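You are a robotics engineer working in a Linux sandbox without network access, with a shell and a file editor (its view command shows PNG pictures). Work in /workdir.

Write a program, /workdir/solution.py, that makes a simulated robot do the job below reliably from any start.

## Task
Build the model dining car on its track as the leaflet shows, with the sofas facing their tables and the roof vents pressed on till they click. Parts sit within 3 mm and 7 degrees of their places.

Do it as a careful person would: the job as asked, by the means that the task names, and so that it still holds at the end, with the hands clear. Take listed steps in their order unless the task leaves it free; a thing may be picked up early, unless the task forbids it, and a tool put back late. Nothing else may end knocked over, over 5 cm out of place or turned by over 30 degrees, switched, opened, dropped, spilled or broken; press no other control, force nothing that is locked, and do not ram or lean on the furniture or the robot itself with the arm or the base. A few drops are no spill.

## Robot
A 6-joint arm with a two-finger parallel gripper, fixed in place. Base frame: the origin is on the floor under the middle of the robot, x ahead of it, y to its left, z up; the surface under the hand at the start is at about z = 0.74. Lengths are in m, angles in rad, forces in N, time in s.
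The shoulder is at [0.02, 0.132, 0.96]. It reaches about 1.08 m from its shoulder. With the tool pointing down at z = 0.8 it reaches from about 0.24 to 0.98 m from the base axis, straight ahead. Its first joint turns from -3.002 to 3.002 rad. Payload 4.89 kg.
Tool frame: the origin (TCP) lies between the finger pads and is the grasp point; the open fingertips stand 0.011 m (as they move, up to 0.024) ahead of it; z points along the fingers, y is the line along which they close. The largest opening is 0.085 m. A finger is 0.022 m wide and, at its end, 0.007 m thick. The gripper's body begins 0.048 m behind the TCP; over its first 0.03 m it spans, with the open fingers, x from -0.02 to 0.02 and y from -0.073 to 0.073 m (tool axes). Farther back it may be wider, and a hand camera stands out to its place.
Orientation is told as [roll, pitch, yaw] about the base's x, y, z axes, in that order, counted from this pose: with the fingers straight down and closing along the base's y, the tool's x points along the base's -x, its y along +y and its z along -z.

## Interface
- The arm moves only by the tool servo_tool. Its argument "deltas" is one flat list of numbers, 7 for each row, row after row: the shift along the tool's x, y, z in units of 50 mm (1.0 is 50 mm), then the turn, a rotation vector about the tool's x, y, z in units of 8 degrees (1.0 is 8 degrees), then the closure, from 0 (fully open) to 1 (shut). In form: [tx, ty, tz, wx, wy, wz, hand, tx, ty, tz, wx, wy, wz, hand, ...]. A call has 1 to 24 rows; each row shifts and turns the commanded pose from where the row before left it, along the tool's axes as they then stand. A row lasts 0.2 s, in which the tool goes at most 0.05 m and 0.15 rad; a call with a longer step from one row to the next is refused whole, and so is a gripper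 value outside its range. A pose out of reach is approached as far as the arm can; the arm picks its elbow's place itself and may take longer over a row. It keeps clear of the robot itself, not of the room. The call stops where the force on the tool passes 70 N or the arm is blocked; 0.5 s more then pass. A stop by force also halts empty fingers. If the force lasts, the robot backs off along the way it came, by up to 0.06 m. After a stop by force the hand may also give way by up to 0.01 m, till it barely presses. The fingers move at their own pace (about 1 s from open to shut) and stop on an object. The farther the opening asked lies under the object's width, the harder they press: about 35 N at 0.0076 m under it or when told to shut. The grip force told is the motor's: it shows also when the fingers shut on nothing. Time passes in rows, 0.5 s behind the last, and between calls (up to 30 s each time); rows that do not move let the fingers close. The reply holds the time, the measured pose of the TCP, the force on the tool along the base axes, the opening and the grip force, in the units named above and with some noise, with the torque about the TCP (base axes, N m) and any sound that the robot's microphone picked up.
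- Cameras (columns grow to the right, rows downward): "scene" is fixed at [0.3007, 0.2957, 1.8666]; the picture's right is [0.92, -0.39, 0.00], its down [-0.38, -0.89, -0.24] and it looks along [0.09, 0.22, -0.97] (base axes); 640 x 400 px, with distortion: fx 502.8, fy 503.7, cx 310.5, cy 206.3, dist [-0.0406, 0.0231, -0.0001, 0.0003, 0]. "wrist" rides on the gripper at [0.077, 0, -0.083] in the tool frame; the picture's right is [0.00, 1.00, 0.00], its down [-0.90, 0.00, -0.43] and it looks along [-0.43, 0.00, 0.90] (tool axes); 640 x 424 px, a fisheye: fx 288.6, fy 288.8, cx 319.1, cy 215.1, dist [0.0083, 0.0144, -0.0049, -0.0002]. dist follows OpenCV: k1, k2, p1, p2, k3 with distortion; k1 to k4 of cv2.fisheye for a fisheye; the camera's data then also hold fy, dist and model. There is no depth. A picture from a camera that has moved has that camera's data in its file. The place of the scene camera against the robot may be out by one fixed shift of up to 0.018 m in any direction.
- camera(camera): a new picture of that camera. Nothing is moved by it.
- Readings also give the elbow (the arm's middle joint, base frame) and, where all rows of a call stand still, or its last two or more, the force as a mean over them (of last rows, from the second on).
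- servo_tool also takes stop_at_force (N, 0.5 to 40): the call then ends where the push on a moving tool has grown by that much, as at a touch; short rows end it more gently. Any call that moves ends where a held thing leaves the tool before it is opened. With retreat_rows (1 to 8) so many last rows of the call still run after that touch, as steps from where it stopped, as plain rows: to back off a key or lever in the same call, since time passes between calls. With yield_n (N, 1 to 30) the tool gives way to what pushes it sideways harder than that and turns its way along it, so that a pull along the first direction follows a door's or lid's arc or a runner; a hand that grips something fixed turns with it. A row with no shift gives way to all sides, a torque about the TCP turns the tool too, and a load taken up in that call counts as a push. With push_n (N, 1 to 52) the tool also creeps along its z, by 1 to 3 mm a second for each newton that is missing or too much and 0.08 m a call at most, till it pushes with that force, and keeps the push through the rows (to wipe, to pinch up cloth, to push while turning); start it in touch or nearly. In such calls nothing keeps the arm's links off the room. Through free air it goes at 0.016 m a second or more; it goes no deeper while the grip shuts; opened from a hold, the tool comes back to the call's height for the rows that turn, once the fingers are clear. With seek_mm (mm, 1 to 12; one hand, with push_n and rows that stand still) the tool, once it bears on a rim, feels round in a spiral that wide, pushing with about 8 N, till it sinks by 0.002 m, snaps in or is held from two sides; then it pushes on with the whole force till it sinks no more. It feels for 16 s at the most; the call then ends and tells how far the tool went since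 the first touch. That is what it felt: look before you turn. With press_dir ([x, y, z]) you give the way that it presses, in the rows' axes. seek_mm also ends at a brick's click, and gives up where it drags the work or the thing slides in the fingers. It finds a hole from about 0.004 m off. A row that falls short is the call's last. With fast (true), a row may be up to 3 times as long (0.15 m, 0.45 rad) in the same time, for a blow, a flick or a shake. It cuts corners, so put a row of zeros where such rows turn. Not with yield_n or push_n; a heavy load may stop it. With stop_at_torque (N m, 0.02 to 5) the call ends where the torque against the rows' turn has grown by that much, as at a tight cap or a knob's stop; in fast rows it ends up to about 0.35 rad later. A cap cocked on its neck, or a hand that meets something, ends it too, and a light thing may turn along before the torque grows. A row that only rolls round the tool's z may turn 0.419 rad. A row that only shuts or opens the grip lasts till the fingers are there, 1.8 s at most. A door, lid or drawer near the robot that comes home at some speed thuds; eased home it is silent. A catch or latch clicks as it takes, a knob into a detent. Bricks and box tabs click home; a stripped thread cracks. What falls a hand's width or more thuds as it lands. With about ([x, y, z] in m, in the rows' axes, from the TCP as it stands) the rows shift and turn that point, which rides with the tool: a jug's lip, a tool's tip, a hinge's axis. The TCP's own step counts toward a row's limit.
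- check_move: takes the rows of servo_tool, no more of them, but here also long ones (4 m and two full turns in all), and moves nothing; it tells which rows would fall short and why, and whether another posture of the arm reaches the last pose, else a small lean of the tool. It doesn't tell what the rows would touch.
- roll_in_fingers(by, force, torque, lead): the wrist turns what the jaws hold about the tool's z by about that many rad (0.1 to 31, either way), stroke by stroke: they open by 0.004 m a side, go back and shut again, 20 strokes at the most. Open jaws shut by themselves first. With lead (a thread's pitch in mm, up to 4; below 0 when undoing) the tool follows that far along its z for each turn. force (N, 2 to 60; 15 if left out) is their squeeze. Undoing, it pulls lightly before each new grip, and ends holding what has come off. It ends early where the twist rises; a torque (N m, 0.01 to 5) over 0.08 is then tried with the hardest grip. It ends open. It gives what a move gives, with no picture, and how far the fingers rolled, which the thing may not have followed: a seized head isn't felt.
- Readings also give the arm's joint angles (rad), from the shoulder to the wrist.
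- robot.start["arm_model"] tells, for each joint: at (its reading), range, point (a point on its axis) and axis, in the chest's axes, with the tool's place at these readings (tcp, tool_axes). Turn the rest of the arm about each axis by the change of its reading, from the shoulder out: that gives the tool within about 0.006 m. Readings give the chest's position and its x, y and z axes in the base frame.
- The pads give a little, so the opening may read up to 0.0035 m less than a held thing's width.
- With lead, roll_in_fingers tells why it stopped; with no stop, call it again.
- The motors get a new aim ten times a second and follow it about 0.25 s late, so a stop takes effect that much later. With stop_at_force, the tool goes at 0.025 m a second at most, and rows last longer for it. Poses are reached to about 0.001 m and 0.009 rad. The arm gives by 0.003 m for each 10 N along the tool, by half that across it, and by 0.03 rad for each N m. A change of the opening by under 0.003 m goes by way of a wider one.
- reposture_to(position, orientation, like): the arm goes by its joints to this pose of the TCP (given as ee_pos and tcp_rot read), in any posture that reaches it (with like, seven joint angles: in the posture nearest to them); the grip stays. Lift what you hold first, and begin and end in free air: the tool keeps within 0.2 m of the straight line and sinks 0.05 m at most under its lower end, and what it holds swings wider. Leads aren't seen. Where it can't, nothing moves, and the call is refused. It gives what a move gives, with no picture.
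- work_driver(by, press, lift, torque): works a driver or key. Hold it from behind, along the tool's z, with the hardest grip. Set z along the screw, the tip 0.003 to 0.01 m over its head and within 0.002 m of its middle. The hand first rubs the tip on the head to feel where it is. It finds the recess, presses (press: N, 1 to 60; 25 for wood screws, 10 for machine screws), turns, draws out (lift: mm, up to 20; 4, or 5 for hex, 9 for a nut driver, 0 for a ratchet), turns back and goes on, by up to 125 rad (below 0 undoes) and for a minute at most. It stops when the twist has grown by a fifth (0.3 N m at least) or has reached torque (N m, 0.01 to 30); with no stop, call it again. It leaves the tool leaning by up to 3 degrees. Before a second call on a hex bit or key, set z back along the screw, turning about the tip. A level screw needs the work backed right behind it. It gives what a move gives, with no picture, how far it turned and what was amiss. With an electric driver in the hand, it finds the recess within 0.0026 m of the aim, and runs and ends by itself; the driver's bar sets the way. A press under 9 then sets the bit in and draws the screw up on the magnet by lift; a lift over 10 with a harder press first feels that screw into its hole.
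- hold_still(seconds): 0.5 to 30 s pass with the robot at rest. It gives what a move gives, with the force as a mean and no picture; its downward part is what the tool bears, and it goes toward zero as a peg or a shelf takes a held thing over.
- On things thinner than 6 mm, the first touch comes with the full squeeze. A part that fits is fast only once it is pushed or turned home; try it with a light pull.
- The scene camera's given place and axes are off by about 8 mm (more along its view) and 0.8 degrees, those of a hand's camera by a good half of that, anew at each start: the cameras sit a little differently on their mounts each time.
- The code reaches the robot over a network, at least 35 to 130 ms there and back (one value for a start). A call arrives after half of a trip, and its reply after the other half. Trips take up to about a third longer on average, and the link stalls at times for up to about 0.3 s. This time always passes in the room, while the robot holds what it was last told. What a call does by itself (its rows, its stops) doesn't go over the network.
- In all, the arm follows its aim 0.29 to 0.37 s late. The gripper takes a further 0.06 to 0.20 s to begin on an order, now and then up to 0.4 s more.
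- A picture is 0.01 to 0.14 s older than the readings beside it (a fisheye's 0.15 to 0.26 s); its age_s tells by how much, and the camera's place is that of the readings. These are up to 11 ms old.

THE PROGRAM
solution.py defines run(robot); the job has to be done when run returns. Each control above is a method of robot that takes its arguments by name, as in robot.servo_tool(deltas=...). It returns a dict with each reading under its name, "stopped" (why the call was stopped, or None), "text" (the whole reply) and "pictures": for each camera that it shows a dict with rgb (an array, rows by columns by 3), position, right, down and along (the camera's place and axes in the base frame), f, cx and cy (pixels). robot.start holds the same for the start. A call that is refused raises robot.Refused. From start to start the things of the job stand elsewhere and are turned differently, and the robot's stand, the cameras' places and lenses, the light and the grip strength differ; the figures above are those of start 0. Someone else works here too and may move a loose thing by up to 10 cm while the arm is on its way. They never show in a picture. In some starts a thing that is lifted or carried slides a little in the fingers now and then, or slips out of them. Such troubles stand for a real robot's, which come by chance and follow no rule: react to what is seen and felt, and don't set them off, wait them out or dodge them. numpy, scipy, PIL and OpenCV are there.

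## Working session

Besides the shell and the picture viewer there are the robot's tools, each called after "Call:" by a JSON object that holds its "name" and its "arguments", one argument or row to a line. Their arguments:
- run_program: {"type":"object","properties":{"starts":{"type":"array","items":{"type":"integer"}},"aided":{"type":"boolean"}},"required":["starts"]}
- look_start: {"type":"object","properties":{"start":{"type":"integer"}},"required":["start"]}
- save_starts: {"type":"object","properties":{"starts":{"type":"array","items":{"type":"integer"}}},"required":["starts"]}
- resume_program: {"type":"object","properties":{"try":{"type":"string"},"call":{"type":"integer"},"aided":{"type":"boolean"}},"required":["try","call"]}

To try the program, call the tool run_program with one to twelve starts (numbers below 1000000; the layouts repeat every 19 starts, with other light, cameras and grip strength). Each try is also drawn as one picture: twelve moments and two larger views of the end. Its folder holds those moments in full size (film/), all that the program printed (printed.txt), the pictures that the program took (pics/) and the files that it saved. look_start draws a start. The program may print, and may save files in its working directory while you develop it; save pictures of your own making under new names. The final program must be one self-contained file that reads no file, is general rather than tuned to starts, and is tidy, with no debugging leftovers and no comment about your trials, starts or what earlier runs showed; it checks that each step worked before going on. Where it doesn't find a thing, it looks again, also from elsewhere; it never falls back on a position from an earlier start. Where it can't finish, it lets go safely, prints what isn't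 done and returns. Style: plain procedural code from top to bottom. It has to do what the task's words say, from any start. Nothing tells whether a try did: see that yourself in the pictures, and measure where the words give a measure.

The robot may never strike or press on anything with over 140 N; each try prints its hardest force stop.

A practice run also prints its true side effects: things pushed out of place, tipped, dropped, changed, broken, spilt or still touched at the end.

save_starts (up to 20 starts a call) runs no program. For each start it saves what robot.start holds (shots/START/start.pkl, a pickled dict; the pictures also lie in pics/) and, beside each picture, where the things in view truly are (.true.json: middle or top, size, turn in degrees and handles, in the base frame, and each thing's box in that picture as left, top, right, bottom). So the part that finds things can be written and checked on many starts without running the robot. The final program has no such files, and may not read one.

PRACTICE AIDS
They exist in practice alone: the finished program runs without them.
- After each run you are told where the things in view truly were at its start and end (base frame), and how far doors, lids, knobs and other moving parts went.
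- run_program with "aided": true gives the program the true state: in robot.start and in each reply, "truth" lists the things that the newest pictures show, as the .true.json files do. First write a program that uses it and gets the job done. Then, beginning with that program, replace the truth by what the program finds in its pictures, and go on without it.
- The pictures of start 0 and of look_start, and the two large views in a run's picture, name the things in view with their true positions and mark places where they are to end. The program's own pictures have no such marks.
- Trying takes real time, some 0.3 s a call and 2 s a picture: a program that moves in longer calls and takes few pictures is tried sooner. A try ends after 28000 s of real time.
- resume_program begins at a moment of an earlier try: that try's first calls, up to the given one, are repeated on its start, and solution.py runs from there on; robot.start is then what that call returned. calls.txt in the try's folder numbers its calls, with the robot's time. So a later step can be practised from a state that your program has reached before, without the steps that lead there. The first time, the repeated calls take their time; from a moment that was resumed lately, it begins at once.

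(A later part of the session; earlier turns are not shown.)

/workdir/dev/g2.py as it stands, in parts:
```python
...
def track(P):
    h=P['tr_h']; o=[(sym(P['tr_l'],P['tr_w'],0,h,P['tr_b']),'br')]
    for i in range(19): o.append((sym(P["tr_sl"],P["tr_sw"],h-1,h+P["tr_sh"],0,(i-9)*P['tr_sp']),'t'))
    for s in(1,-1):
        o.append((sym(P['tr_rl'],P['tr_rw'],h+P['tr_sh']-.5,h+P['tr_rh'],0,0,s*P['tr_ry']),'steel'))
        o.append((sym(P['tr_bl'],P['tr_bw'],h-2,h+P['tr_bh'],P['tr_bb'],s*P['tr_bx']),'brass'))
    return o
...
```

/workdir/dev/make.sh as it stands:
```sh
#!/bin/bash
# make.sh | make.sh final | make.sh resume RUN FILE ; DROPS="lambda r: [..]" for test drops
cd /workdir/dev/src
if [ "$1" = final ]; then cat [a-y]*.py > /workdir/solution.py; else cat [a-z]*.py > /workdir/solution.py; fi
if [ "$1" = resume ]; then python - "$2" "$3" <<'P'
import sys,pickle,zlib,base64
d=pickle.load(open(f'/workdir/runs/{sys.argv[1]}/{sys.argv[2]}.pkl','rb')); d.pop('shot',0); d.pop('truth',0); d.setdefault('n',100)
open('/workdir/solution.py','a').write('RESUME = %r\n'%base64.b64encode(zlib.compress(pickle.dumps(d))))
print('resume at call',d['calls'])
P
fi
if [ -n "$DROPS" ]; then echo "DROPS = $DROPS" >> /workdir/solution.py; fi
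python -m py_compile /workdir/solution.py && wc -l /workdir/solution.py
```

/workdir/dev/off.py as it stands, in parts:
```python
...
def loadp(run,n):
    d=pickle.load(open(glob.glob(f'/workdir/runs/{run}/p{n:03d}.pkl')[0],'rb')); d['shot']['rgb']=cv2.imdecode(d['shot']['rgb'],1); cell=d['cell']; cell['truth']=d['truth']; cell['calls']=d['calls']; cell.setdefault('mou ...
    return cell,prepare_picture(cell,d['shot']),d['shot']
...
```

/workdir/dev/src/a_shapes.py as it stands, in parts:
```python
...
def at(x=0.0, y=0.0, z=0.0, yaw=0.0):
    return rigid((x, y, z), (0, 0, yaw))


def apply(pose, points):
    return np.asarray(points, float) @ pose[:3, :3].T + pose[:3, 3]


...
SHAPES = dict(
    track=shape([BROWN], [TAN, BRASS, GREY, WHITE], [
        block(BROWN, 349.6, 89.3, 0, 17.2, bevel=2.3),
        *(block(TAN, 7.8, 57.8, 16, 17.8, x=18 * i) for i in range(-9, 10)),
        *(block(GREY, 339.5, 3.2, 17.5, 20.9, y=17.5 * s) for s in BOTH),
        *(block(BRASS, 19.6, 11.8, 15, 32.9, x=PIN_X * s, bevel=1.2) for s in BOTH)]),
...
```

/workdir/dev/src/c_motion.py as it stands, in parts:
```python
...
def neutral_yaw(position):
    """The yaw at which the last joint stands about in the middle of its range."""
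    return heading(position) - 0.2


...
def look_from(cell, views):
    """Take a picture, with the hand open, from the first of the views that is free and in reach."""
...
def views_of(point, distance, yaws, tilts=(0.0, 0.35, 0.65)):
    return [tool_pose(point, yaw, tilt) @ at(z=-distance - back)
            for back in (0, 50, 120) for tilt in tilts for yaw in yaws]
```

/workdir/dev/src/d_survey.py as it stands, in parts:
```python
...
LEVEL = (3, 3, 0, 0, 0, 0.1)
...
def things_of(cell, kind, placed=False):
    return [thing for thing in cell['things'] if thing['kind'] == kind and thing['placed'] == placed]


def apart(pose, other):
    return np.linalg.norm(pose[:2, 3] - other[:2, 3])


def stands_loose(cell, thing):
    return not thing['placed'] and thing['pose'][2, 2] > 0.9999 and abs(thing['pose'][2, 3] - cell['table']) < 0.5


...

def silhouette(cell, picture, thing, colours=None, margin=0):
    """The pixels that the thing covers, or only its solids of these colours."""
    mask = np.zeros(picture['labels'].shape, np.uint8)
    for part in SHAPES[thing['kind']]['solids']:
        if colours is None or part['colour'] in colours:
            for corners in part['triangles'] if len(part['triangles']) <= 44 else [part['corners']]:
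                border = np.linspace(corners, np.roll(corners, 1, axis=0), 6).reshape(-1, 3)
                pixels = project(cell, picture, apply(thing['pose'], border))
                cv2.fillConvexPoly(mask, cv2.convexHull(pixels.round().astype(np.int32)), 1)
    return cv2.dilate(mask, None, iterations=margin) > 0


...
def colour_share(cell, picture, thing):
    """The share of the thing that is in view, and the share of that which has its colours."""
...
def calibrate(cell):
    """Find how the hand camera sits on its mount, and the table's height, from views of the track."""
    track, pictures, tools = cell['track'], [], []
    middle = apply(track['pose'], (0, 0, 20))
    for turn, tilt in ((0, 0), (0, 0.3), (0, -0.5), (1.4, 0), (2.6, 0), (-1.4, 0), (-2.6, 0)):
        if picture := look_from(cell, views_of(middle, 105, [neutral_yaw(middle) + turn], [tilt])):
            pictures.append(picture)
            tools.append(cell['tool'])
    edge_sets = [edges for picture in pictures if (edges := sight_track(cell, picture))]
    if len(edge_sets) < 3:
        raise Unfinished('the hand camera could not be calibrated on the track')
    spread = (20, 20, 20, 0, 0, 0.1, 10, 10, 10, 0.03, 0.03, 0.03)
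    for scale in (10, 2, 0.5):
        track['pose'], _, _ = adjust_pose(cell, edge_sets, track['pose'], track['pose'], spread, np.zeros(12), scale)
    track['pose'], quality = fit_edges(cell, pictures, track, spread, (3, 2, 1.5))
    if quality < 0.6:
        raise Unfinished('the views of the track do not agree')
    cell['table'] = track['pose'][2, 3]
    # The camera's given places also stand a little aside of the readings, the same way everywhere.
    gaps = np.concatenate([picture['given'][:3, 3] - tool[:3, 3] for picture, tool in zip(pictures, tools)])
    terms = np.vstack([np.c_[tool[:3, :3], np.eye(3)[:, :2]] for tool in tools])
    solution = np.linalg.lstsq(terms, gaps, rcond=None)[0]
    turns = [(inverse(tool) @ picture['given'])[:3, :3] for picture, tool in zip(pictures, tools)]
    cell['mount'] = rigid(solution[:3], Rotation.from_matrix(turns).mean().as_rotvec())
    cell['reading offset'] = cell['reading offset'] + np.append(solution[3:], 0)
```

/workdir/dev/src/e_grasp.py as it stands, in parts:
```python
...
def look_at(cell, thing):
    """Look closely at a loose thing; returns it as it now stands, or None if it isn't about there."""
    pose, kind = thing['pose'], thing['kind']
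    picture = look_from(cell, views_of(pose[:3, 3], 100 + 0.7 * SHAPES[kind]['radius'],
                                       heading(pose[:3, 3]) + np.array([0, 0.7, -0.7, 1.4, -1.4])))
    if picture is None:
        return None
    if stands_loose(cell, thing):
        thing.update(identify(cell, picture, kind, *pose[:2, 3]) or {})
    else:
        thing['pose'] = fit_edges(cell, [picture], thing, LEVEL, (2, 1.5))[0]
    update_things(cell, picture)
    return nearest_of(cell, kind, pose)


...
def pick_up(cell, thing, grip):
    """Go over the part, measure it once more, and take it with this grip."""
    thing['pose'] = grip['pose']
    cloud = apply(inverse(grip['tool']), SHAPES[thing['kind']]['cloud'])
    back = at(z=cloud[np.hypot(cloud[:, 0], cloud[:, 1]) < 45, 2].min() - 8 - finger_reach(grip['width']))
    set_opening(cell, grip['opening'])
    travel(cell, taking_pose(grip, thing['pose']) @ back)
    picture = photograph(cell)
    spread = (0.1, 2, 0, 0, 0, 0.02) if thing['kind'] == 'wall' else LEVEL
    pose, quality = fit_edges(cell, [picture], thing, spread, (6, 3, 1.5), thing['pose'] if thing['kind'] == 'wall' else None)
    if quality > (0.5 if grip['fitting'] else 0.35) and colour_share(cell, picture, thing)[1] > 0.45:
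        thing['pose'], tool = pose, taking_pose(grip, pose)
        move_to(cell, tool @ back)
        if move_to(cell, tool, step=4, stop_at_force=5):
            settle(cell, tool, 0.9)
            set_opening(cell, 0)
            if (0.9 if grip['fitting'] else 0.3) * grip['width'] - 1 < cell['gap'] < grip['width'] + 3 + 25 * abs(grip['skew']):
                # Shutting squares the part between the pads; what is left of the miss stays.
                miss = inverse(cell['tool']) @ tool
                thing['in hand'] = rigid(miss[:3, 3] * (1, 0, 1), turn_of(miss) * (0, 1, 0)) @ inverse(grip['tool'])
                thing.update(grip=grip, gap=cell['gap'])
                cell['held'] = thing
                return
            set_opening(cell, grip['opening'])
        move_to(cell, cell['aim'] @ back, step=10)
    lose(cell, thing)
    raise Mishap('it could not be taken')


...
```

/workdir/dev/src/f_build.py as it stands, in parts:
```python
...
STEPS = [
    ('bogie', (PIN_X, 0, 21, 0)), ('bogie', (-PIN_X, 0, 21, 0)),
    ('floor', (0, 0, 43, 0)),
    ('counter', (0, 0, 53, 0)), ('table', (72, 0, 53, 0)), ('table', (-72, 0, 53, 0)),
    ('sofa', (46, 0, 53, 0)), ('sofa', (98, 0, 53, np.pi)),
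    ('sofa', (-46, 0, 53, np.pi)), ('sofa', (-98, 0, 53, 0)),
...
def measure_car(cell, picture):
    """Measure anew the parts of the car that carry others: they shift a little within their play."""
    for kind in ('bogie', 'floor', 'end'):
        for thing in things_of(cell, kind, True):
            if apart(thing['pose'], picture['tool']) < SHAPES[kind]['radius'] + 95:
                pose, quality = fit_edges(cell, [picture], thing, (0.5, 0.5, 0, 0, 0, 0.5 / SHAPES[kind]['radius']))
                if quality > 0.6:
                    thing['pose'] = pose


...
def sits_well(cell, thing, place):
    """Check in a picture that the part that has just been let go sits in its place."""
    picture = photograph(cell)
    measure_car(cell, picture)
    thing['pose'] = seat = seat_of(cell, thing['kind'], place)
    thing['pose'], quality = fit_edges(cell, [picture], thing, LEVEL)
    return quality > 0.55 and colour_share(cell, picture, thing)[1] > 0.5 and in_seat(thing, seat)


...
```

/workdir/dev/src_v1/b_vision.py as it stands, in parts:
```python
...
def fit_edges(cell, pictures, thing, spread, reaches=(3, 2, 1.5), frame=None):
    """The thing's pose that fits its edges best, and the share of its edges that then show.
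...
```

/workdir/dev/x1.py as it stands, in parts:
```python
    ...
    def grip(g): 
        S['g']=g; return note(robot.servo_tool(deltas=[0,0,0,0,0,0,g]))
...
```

View /tmp/a.png

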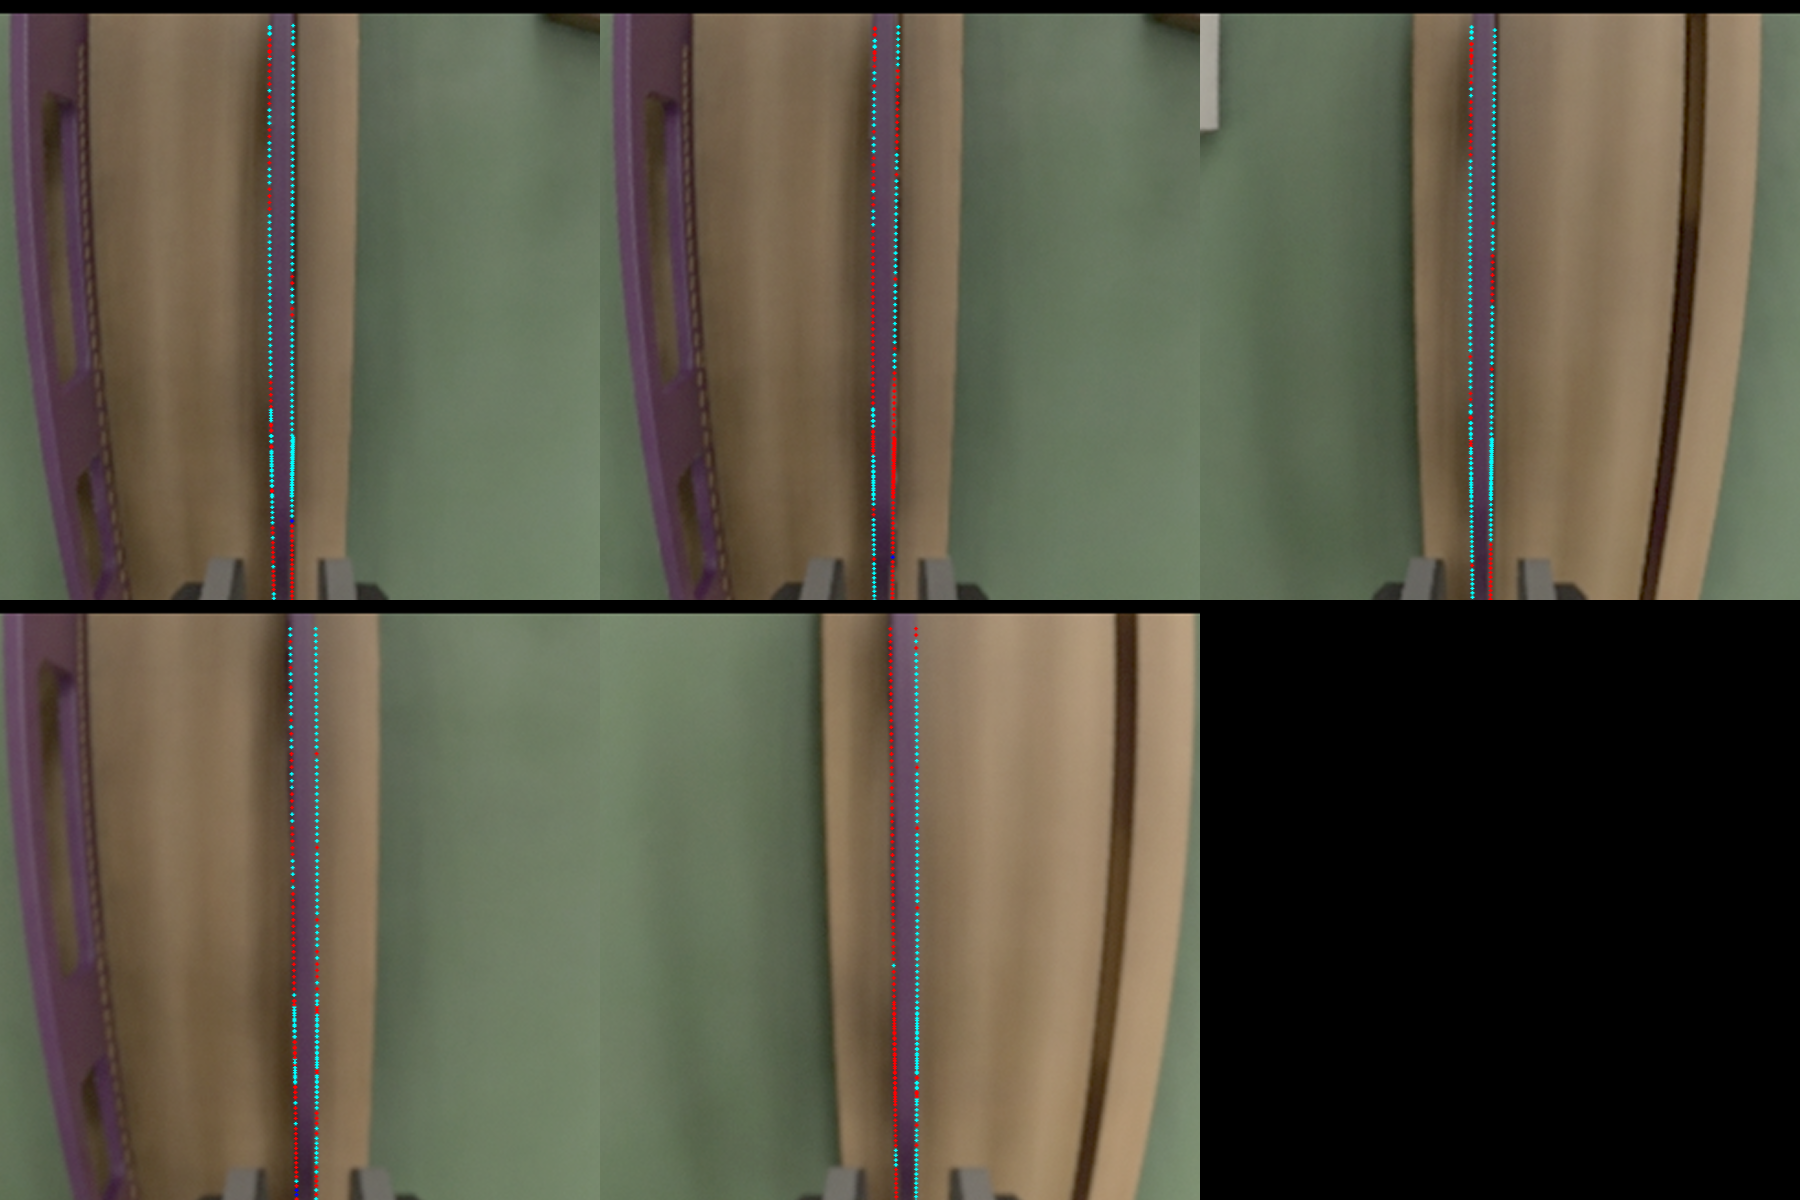

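```bash
cd /workdir/dev; python - <<'E'
p='src/d_survey.py'; s=open(p).read()
s=s.replace('''    middle = apply(track['pose'], (0, 0, 20))
    for turn, tilt in ((0, 0), (0, 0.3), (0, -0.5), (1.4, 0), (2.6, 0), (-1.4, 0), (-2.6, 0)):
        if picture := look_from(cell, views_of(middle, 105, [neutral_yaw(middle) + turn], [tilt])):
''','''    for x, turn, tilt in ((0, 0, 0), (0, 0, 0.3), (0, 0, -0.5), (100, 1.4, 0), (-90, 2.6, 0),
                          (-100, -1.4, 0), (90, -2.6, 0)):
        point = apply(track['pose'], (x, 0, 20))
        if picture := look_from(cell, views_of(point, 105, [neutral_yaw(point) + turn], [tilt])):
''')
s=s.replace('''def silhouette(''','''def refit(cell, picture, thing):
    """The pose of a thing that should be within a millimetre or so of its known one, and the fit's quality."""
    return fit_edges(cell, [picture], thing, (0.5, 0.5, 0, 0, 0, 0.5 / SHAPES[thing['kind']]['radius']))


def silhouette(''')
open(p,'w').write(s)
p='src/e_grasp.py'; s=open(p).read()
s=s.replace("fit_edges(cell, [picture], thing, LEVEL, (2, 1.5))[0]","refit(cell, picture, thing)[0]")
s=s.replace('''    spread = (0.1, 2, 0, 0, 0, 0.02) if thing['kind'] == 'wall' else LEVEL
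    pose, quality = fit_edges(cell, [picture], thing, spread, (6, 3, 1.5), thing['pose'] if thing['kind'] == 'wall' else None)
    if quality > (0.5 if grip['fitting'] else 0.35) and colour_share(cell, picture, thing)[1] > 0.45:
''','''    loose = stands_loose(cell, thing)
    pose, quality = fit_edges(cell, [picture], thing, LEVEL, (6, 3, 1.5)) if loose else refit(cell, picture, thing)
    if quality > (0.5 if loose else 0.35) and colour_share(cell, picture, thing)[1] > 0.3:
''')
open(p,'w').write(s)
p='src/f_build.py'; s=open(p).read()
s=s.replace("fit_edges(cell, [picture], thing, (0.5, 0.5, 0, 0, 0, 0.5 / SHAPES[kind]['radius']))","refit(cell, picture, thing)")
s=s.replace('''fit_edges(cell, [picture], thing, LEVEL)
    return quality > 0.55 and colour_share(cell, picture, thing)[1] > 0.5 and''','''refit(cell, picture, thing)
    return quality > 0.5 and colour_share(cell, picture, thing)[1] > 0.25 and''')
open(p,'w').write(s)
E
cat > t7.py <<'E'
exec(open('/workdir/dev/off.py').read())
import re
for run in sorted(glob.glob('/workdir/runs/019_*')):
    out=[]
    for l in open(run+'/log.txt'):
        if '===== step' in l: step=int(l.split('step')[1].split()[0])
        m=re.search(r'pick p(\d+)',l)
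        if m:
            cell,pic,_=loadp(run.split('/')[-1],int(m[1])); kind,place=STEPS[step]
            t=min(things_of(cell,kind),key=lambda t:apart(t['pose'],pic['tool']@at(z=50)))
            pose,q=fit_edges(cell,[pic],t,LEVEL,(6,3,1.5)) if stands_loose(cell,t) else refit(cell,pic,t)
            out.append('%s %.2f/%.2f/%.1f'%(kind[:2],q,colour_share(cell,pic,t)[1],apart(pose,t['pose'])))
    print(run[-7:],*out)
E
python t7.py; sed -n '/step 2 /,/step 3/p' ../runs/019_start7/log.txt | cut -c1-200 | head -12;  sed -n '/step 3 /,/step 4/p' ../runs/019_start9/log.txt | cut -c1-200 | head -8; sed -n '/step 0 /,/step 1/p' ../runs/019_start15/log.txt | cut -c1-200 | head -8
```

```text
start10 bo 0.84/0.87/0.1 bo 0.81/0.90/0.7 fl 0.96/1.00/0.3 co 0.84/0.99/0.4 ta 0.52/0.81/0.5 ta 0.84/0.98/0.1 so 0.99/0.94/0.4 so 0.96/0.96/0.4 so 1.00/0.86/0.3 so 0.96/0.81/0.5 en 0.75/0.96/0.7 en 0.64/0.99/0.2 wa 0.75/0.90/0.3 wa 0.70/0.85/0.3 ro 0.98/0.99/0.5 ve 0.88/0.80/0.1 ve 0.84/0.76/0.2
start11 bo 0.82/0.94/0.7 bo 0.82/0.87/0.2 fl 0.99/1.00/0.5 co 0.92/0.98/0.4 ta 0.92/0.96/0.2 ta 0.73/0.92/0.1 so 1.00/0.95/0.4 so 1.00/0.92/1.2 so 0.86/0.94/0.7 so 1.00/0.95/0.2 so 1.00/0.81/0.3
start12 bo 0.89/0.87/0.5 bo 0.92/0.86/0.1 fl 1.00/0.99/0.5 co 0.93/0.94/0.3 co 0.97/0.96/0.6 ta 1.00/0.97/0.2 ta 0.93/0.94/0.2 ta 0.87/0.96/0.2 ta 0.73/0.89/0.2 so 0.97/0.93/0.2 so 0.98/0.84/0.3 so 0.98/0.95/0.2 so 0.84/0.84/0.5
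start15 bo 0.89/0.87/0.3 bo 0.79/0.85/0.5 bo 0.71/0.87/0.6 fl 1.00/0.99/0.3 co 0.83/0.97/0.2 ta 0.80/0.90/0.1 ta 0.83/0.96/0.4 so 0.97/0.95/0.5 so 0.76/0.68/0.9 so 0.92/0.91/0.6
start18 bo 0.90/0.85/0.5 bo 0.86/0.87/0.3 fl 1.00/0.99/0.2 co 0.84/0.99/0.1 ta 0.91/0.95/0.1 ta 0.78/0.98/0.4 so 1.00/0.83/0.3 so 0.82/0.81/0.4 so 0.95/0.96/0.3 so 0.41/0.86/1.0 so 0.61/0.91/0.8 so 0.83/0.91/0.4
_start2 bo 0.91/0.85/0.1 bo 0.89/0.84/0.2 fl 0.98/0.99/0.3 fl 0.99/1.00/0.4 co 0.91/0.96/0.2 ta 0.95/0.98/0.3 ta 0.71/0.94/0.2 so 0.94/0.92/0.1 so 0.80/0.94/0.2
_start3 bo 0.85/0.87/0.3 bo 0.78/0.83/0.7 fl 0.99/1.00/0.7 co 0.88/0.97/0.2 ta 0.91/0.98/0.3 ta 0.93/0.98/0.4 so 1.00/0.81/0.5 so 0.86/0.82/0.1 so 0.97/0.90/0.5 so 0.98/0.82/0.3 so 0.96/0.94/0.3 so 0.80/0.84/0.3
_start4 bo 0.91/0.87/0.1 bo 0.86/0.83/0.2 fl 0.98/0.99/0.4 co 0.93/0.97/0.4 ta 0.88/0.96/0.3 ta 0.94/0.96/0.2 so 0.98/0.98/0.1 so 0.96/0.82/0.5 so 0.98/0.96/0.1 so 1.00/0.92/0.2 en 0.86/0.97/0.7 en 0.89/0.96/0.3 en 0.90/0.97/0.4 wa 0.66/0.90/0.2 wa 0.72/0.94/0.2
_start6 bo 0.91/0.88/0.4 bo 0.92/0.87/0.2 fl 1.00/1.00/0.4 co 0.91/0.96/0.2 ta 0.92/0.93/0.4 ta 0.94/0.98/0.3 so 0.87/0.85/0.3 so 0.89/0.94/0.2 so 1.00/0.84/0.3 so 0.94/0.85/0.4 so 0.95/0.85/0.2
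_start7 bo 0.84/0.90/0.3 bo 0.96/0.87/0.2 fl 0.96/0.99/0.4 fl 0.99/0.99/0.1 co 0.95/0.94/0.1 ta 0.91/0.94/0.3 ta 0.91/0.94/0.2 ta 0.90/0.91/0.3 ta 0.91/0.94/0.1 so 0.97/0.95/0.4 so 0.96/0.90/0.1 so 1.00/0.82/0.7 so 0.97/0.99/0.2
_start8 bo 0.91/0.86/0.1 bo 0.79/0.87/0.2 fl 1.00/0.99/0.1 co 0.90/0.96/0.5 ta 0.64/0.87/0.6 ta 0.93/0.97/0.1 so 0.99/0.97/0.3 so 1.00/0.91/0.5 so 0.92/0.85/0.2 so 0.97/0.89/0.0 so 0.74/0.76/0.2
_start9 bo 0.94/0.88/0.3 bo 0.83/0.87/0.4 fl 1.00/0.97/0.5 co 0.80/0.94/0.4 co 0.90/0.96/0.7 ta 0.93/0.98/0.2 ta 0.96/0.98/0.6 so 1.00/0.83/0.3 so 1.00/0.91/0.4 so 0.96/0.96/0.3 so 0.82/0.82/0.3
[70 165s] ===== step 2 floor (0, 0, 43, 0) real 293
[73 171s] p021 [ 343.  473.  947. -126.] 2.3s
[73 171s] found floor [343.17 472.82 739.37 134.77] tilt 0 TRUE d [0.8 0.2 0.1] yaw -45.0 tilt 0
[73 171s] grip of 20 1.7s None
[73 171s] grip of 614 0.3s ('SHIFT', [45.0, 0.0], 0, 6, 17, array([137.5 ,  -8.44,  79.25]), 'cost 13.3', 'stretch 503')
[79 187s] pick p022 gap 5.9 F [ 0.16 -0.33  0.23] [-0.73  0.   -0.02  0.   -5.    0.  ] TRUE d [ 0.6 -1.2  0.1] yaw -45.0 tilt 0
[82 197s] STOPPED stopped in row 17: the force on the tool changed by as much as was asked; the commanded pose now lies on the row's line, as far along as the tool got [-0.1, 0.1, -0.6]
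[84 201s] set down [251.23 490.67 740.02 135.32] tilt 0 track [-118.85 -140.45    0.65]
[94 224s] p026 [284. 485. 989.  -8.] 3.8s
[94 224s] p026 [284. 485. 989.  -8.] 2.9s
[94 224s] p026 [284. 485. 989.  -8.] 2.6s
[94 224s] LOCATE p023-026 89s [251.23 490.67 740.02 135.32] -> (array([251.05, 491.68, 739.37, -44.57]), 'tilt 0', np.float64(1.8531598806301748), 'TRUE d [ 0.9 -0.7  0.1] yaw -45.0 tilt 0')
[84 199s] ===== step 3 counter (0, 0, 53, 0) real 329
[87 205s] p025 [ 357.  838.  856. -153.] 3.6s
[87 205s] found counter [356.83 838.21 740.61  58.12] tilt 0 TRUE d [-0.8  0.8 -0.9] yaw 58.0 tilt 0
[87 205s] grip of 24 2.4s None
[87 205s] grip of 3525 5.0s ('SHIFT', [-32.0, 0.0], 0, 22, 33, array([ 0.  , -0.08, 26.03]), 'cost 3.0', 'stretch 781')
[94 223s] pick p026 gap 21.9 F [-0.35  0.03  0.02] [ 0.06  0.   -0.25  0.    3.    0.  ] TRUE d [-0.9  0.4  0.1] yaw 58.0 tilt 0
[96 235s] STOPPED stopped in row 17: the force on the tool changed by as much as was asked; the commanded pose now lies on the row's line, as far along as the tool got [0.8, 0.3, 0.0]
[98 238s] set down [223.36 645.7  740.61  45.31] tilt 0 track [-299.5     0.29    0.  ]
[30 81s] ===== step 0 bogie (112, 0, 21, 0) real 179
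[33 90s] p014 [ 848.  374.  860. -156.] 1.8s
[33 90s] found bogie [889.89 393.57 740.81  23.79] tilt 0 TRUE d [ 0.1  0.4 -3.1] yaw -156.0 tilt 0
[33 90s] grip of 24 0.2s None
[33 90s] grip of 2730 1.1s ('SHIFT', [24.0, 0.0], 0, 46, 57, array([-8.98,  0.  , 27.95]), 'cost 6.1', 'stretch 801')
[39 104s] pick p015 gap 46.0 F [-0.14  0.32  0.11] [-0.35  0.    0.03  0.    2.    0.  ] TRUE d [-0.1 -0.5 -3.1] yaw -156.0 tilt 0
[41 114s] STOPPED stopped in row 14: the force on the tool changed by as much as was asked; the commanded pose now lies on the row's line, as far along as the tool got [0.4, -0.4, 0.6]
[43 117s] set down [831.07 376.07 740.69 -45.32] tilt 0 track [320.47 140.23  -0.12]
```

```bash
cd /workdir/dev; sed -i "s/if quality > (0.5 if loose else 0.35) and/if quality > 0.35 and/" src/e_grasp.py; ./make.sh
```

```text
1548 /workdir/solution.py
```

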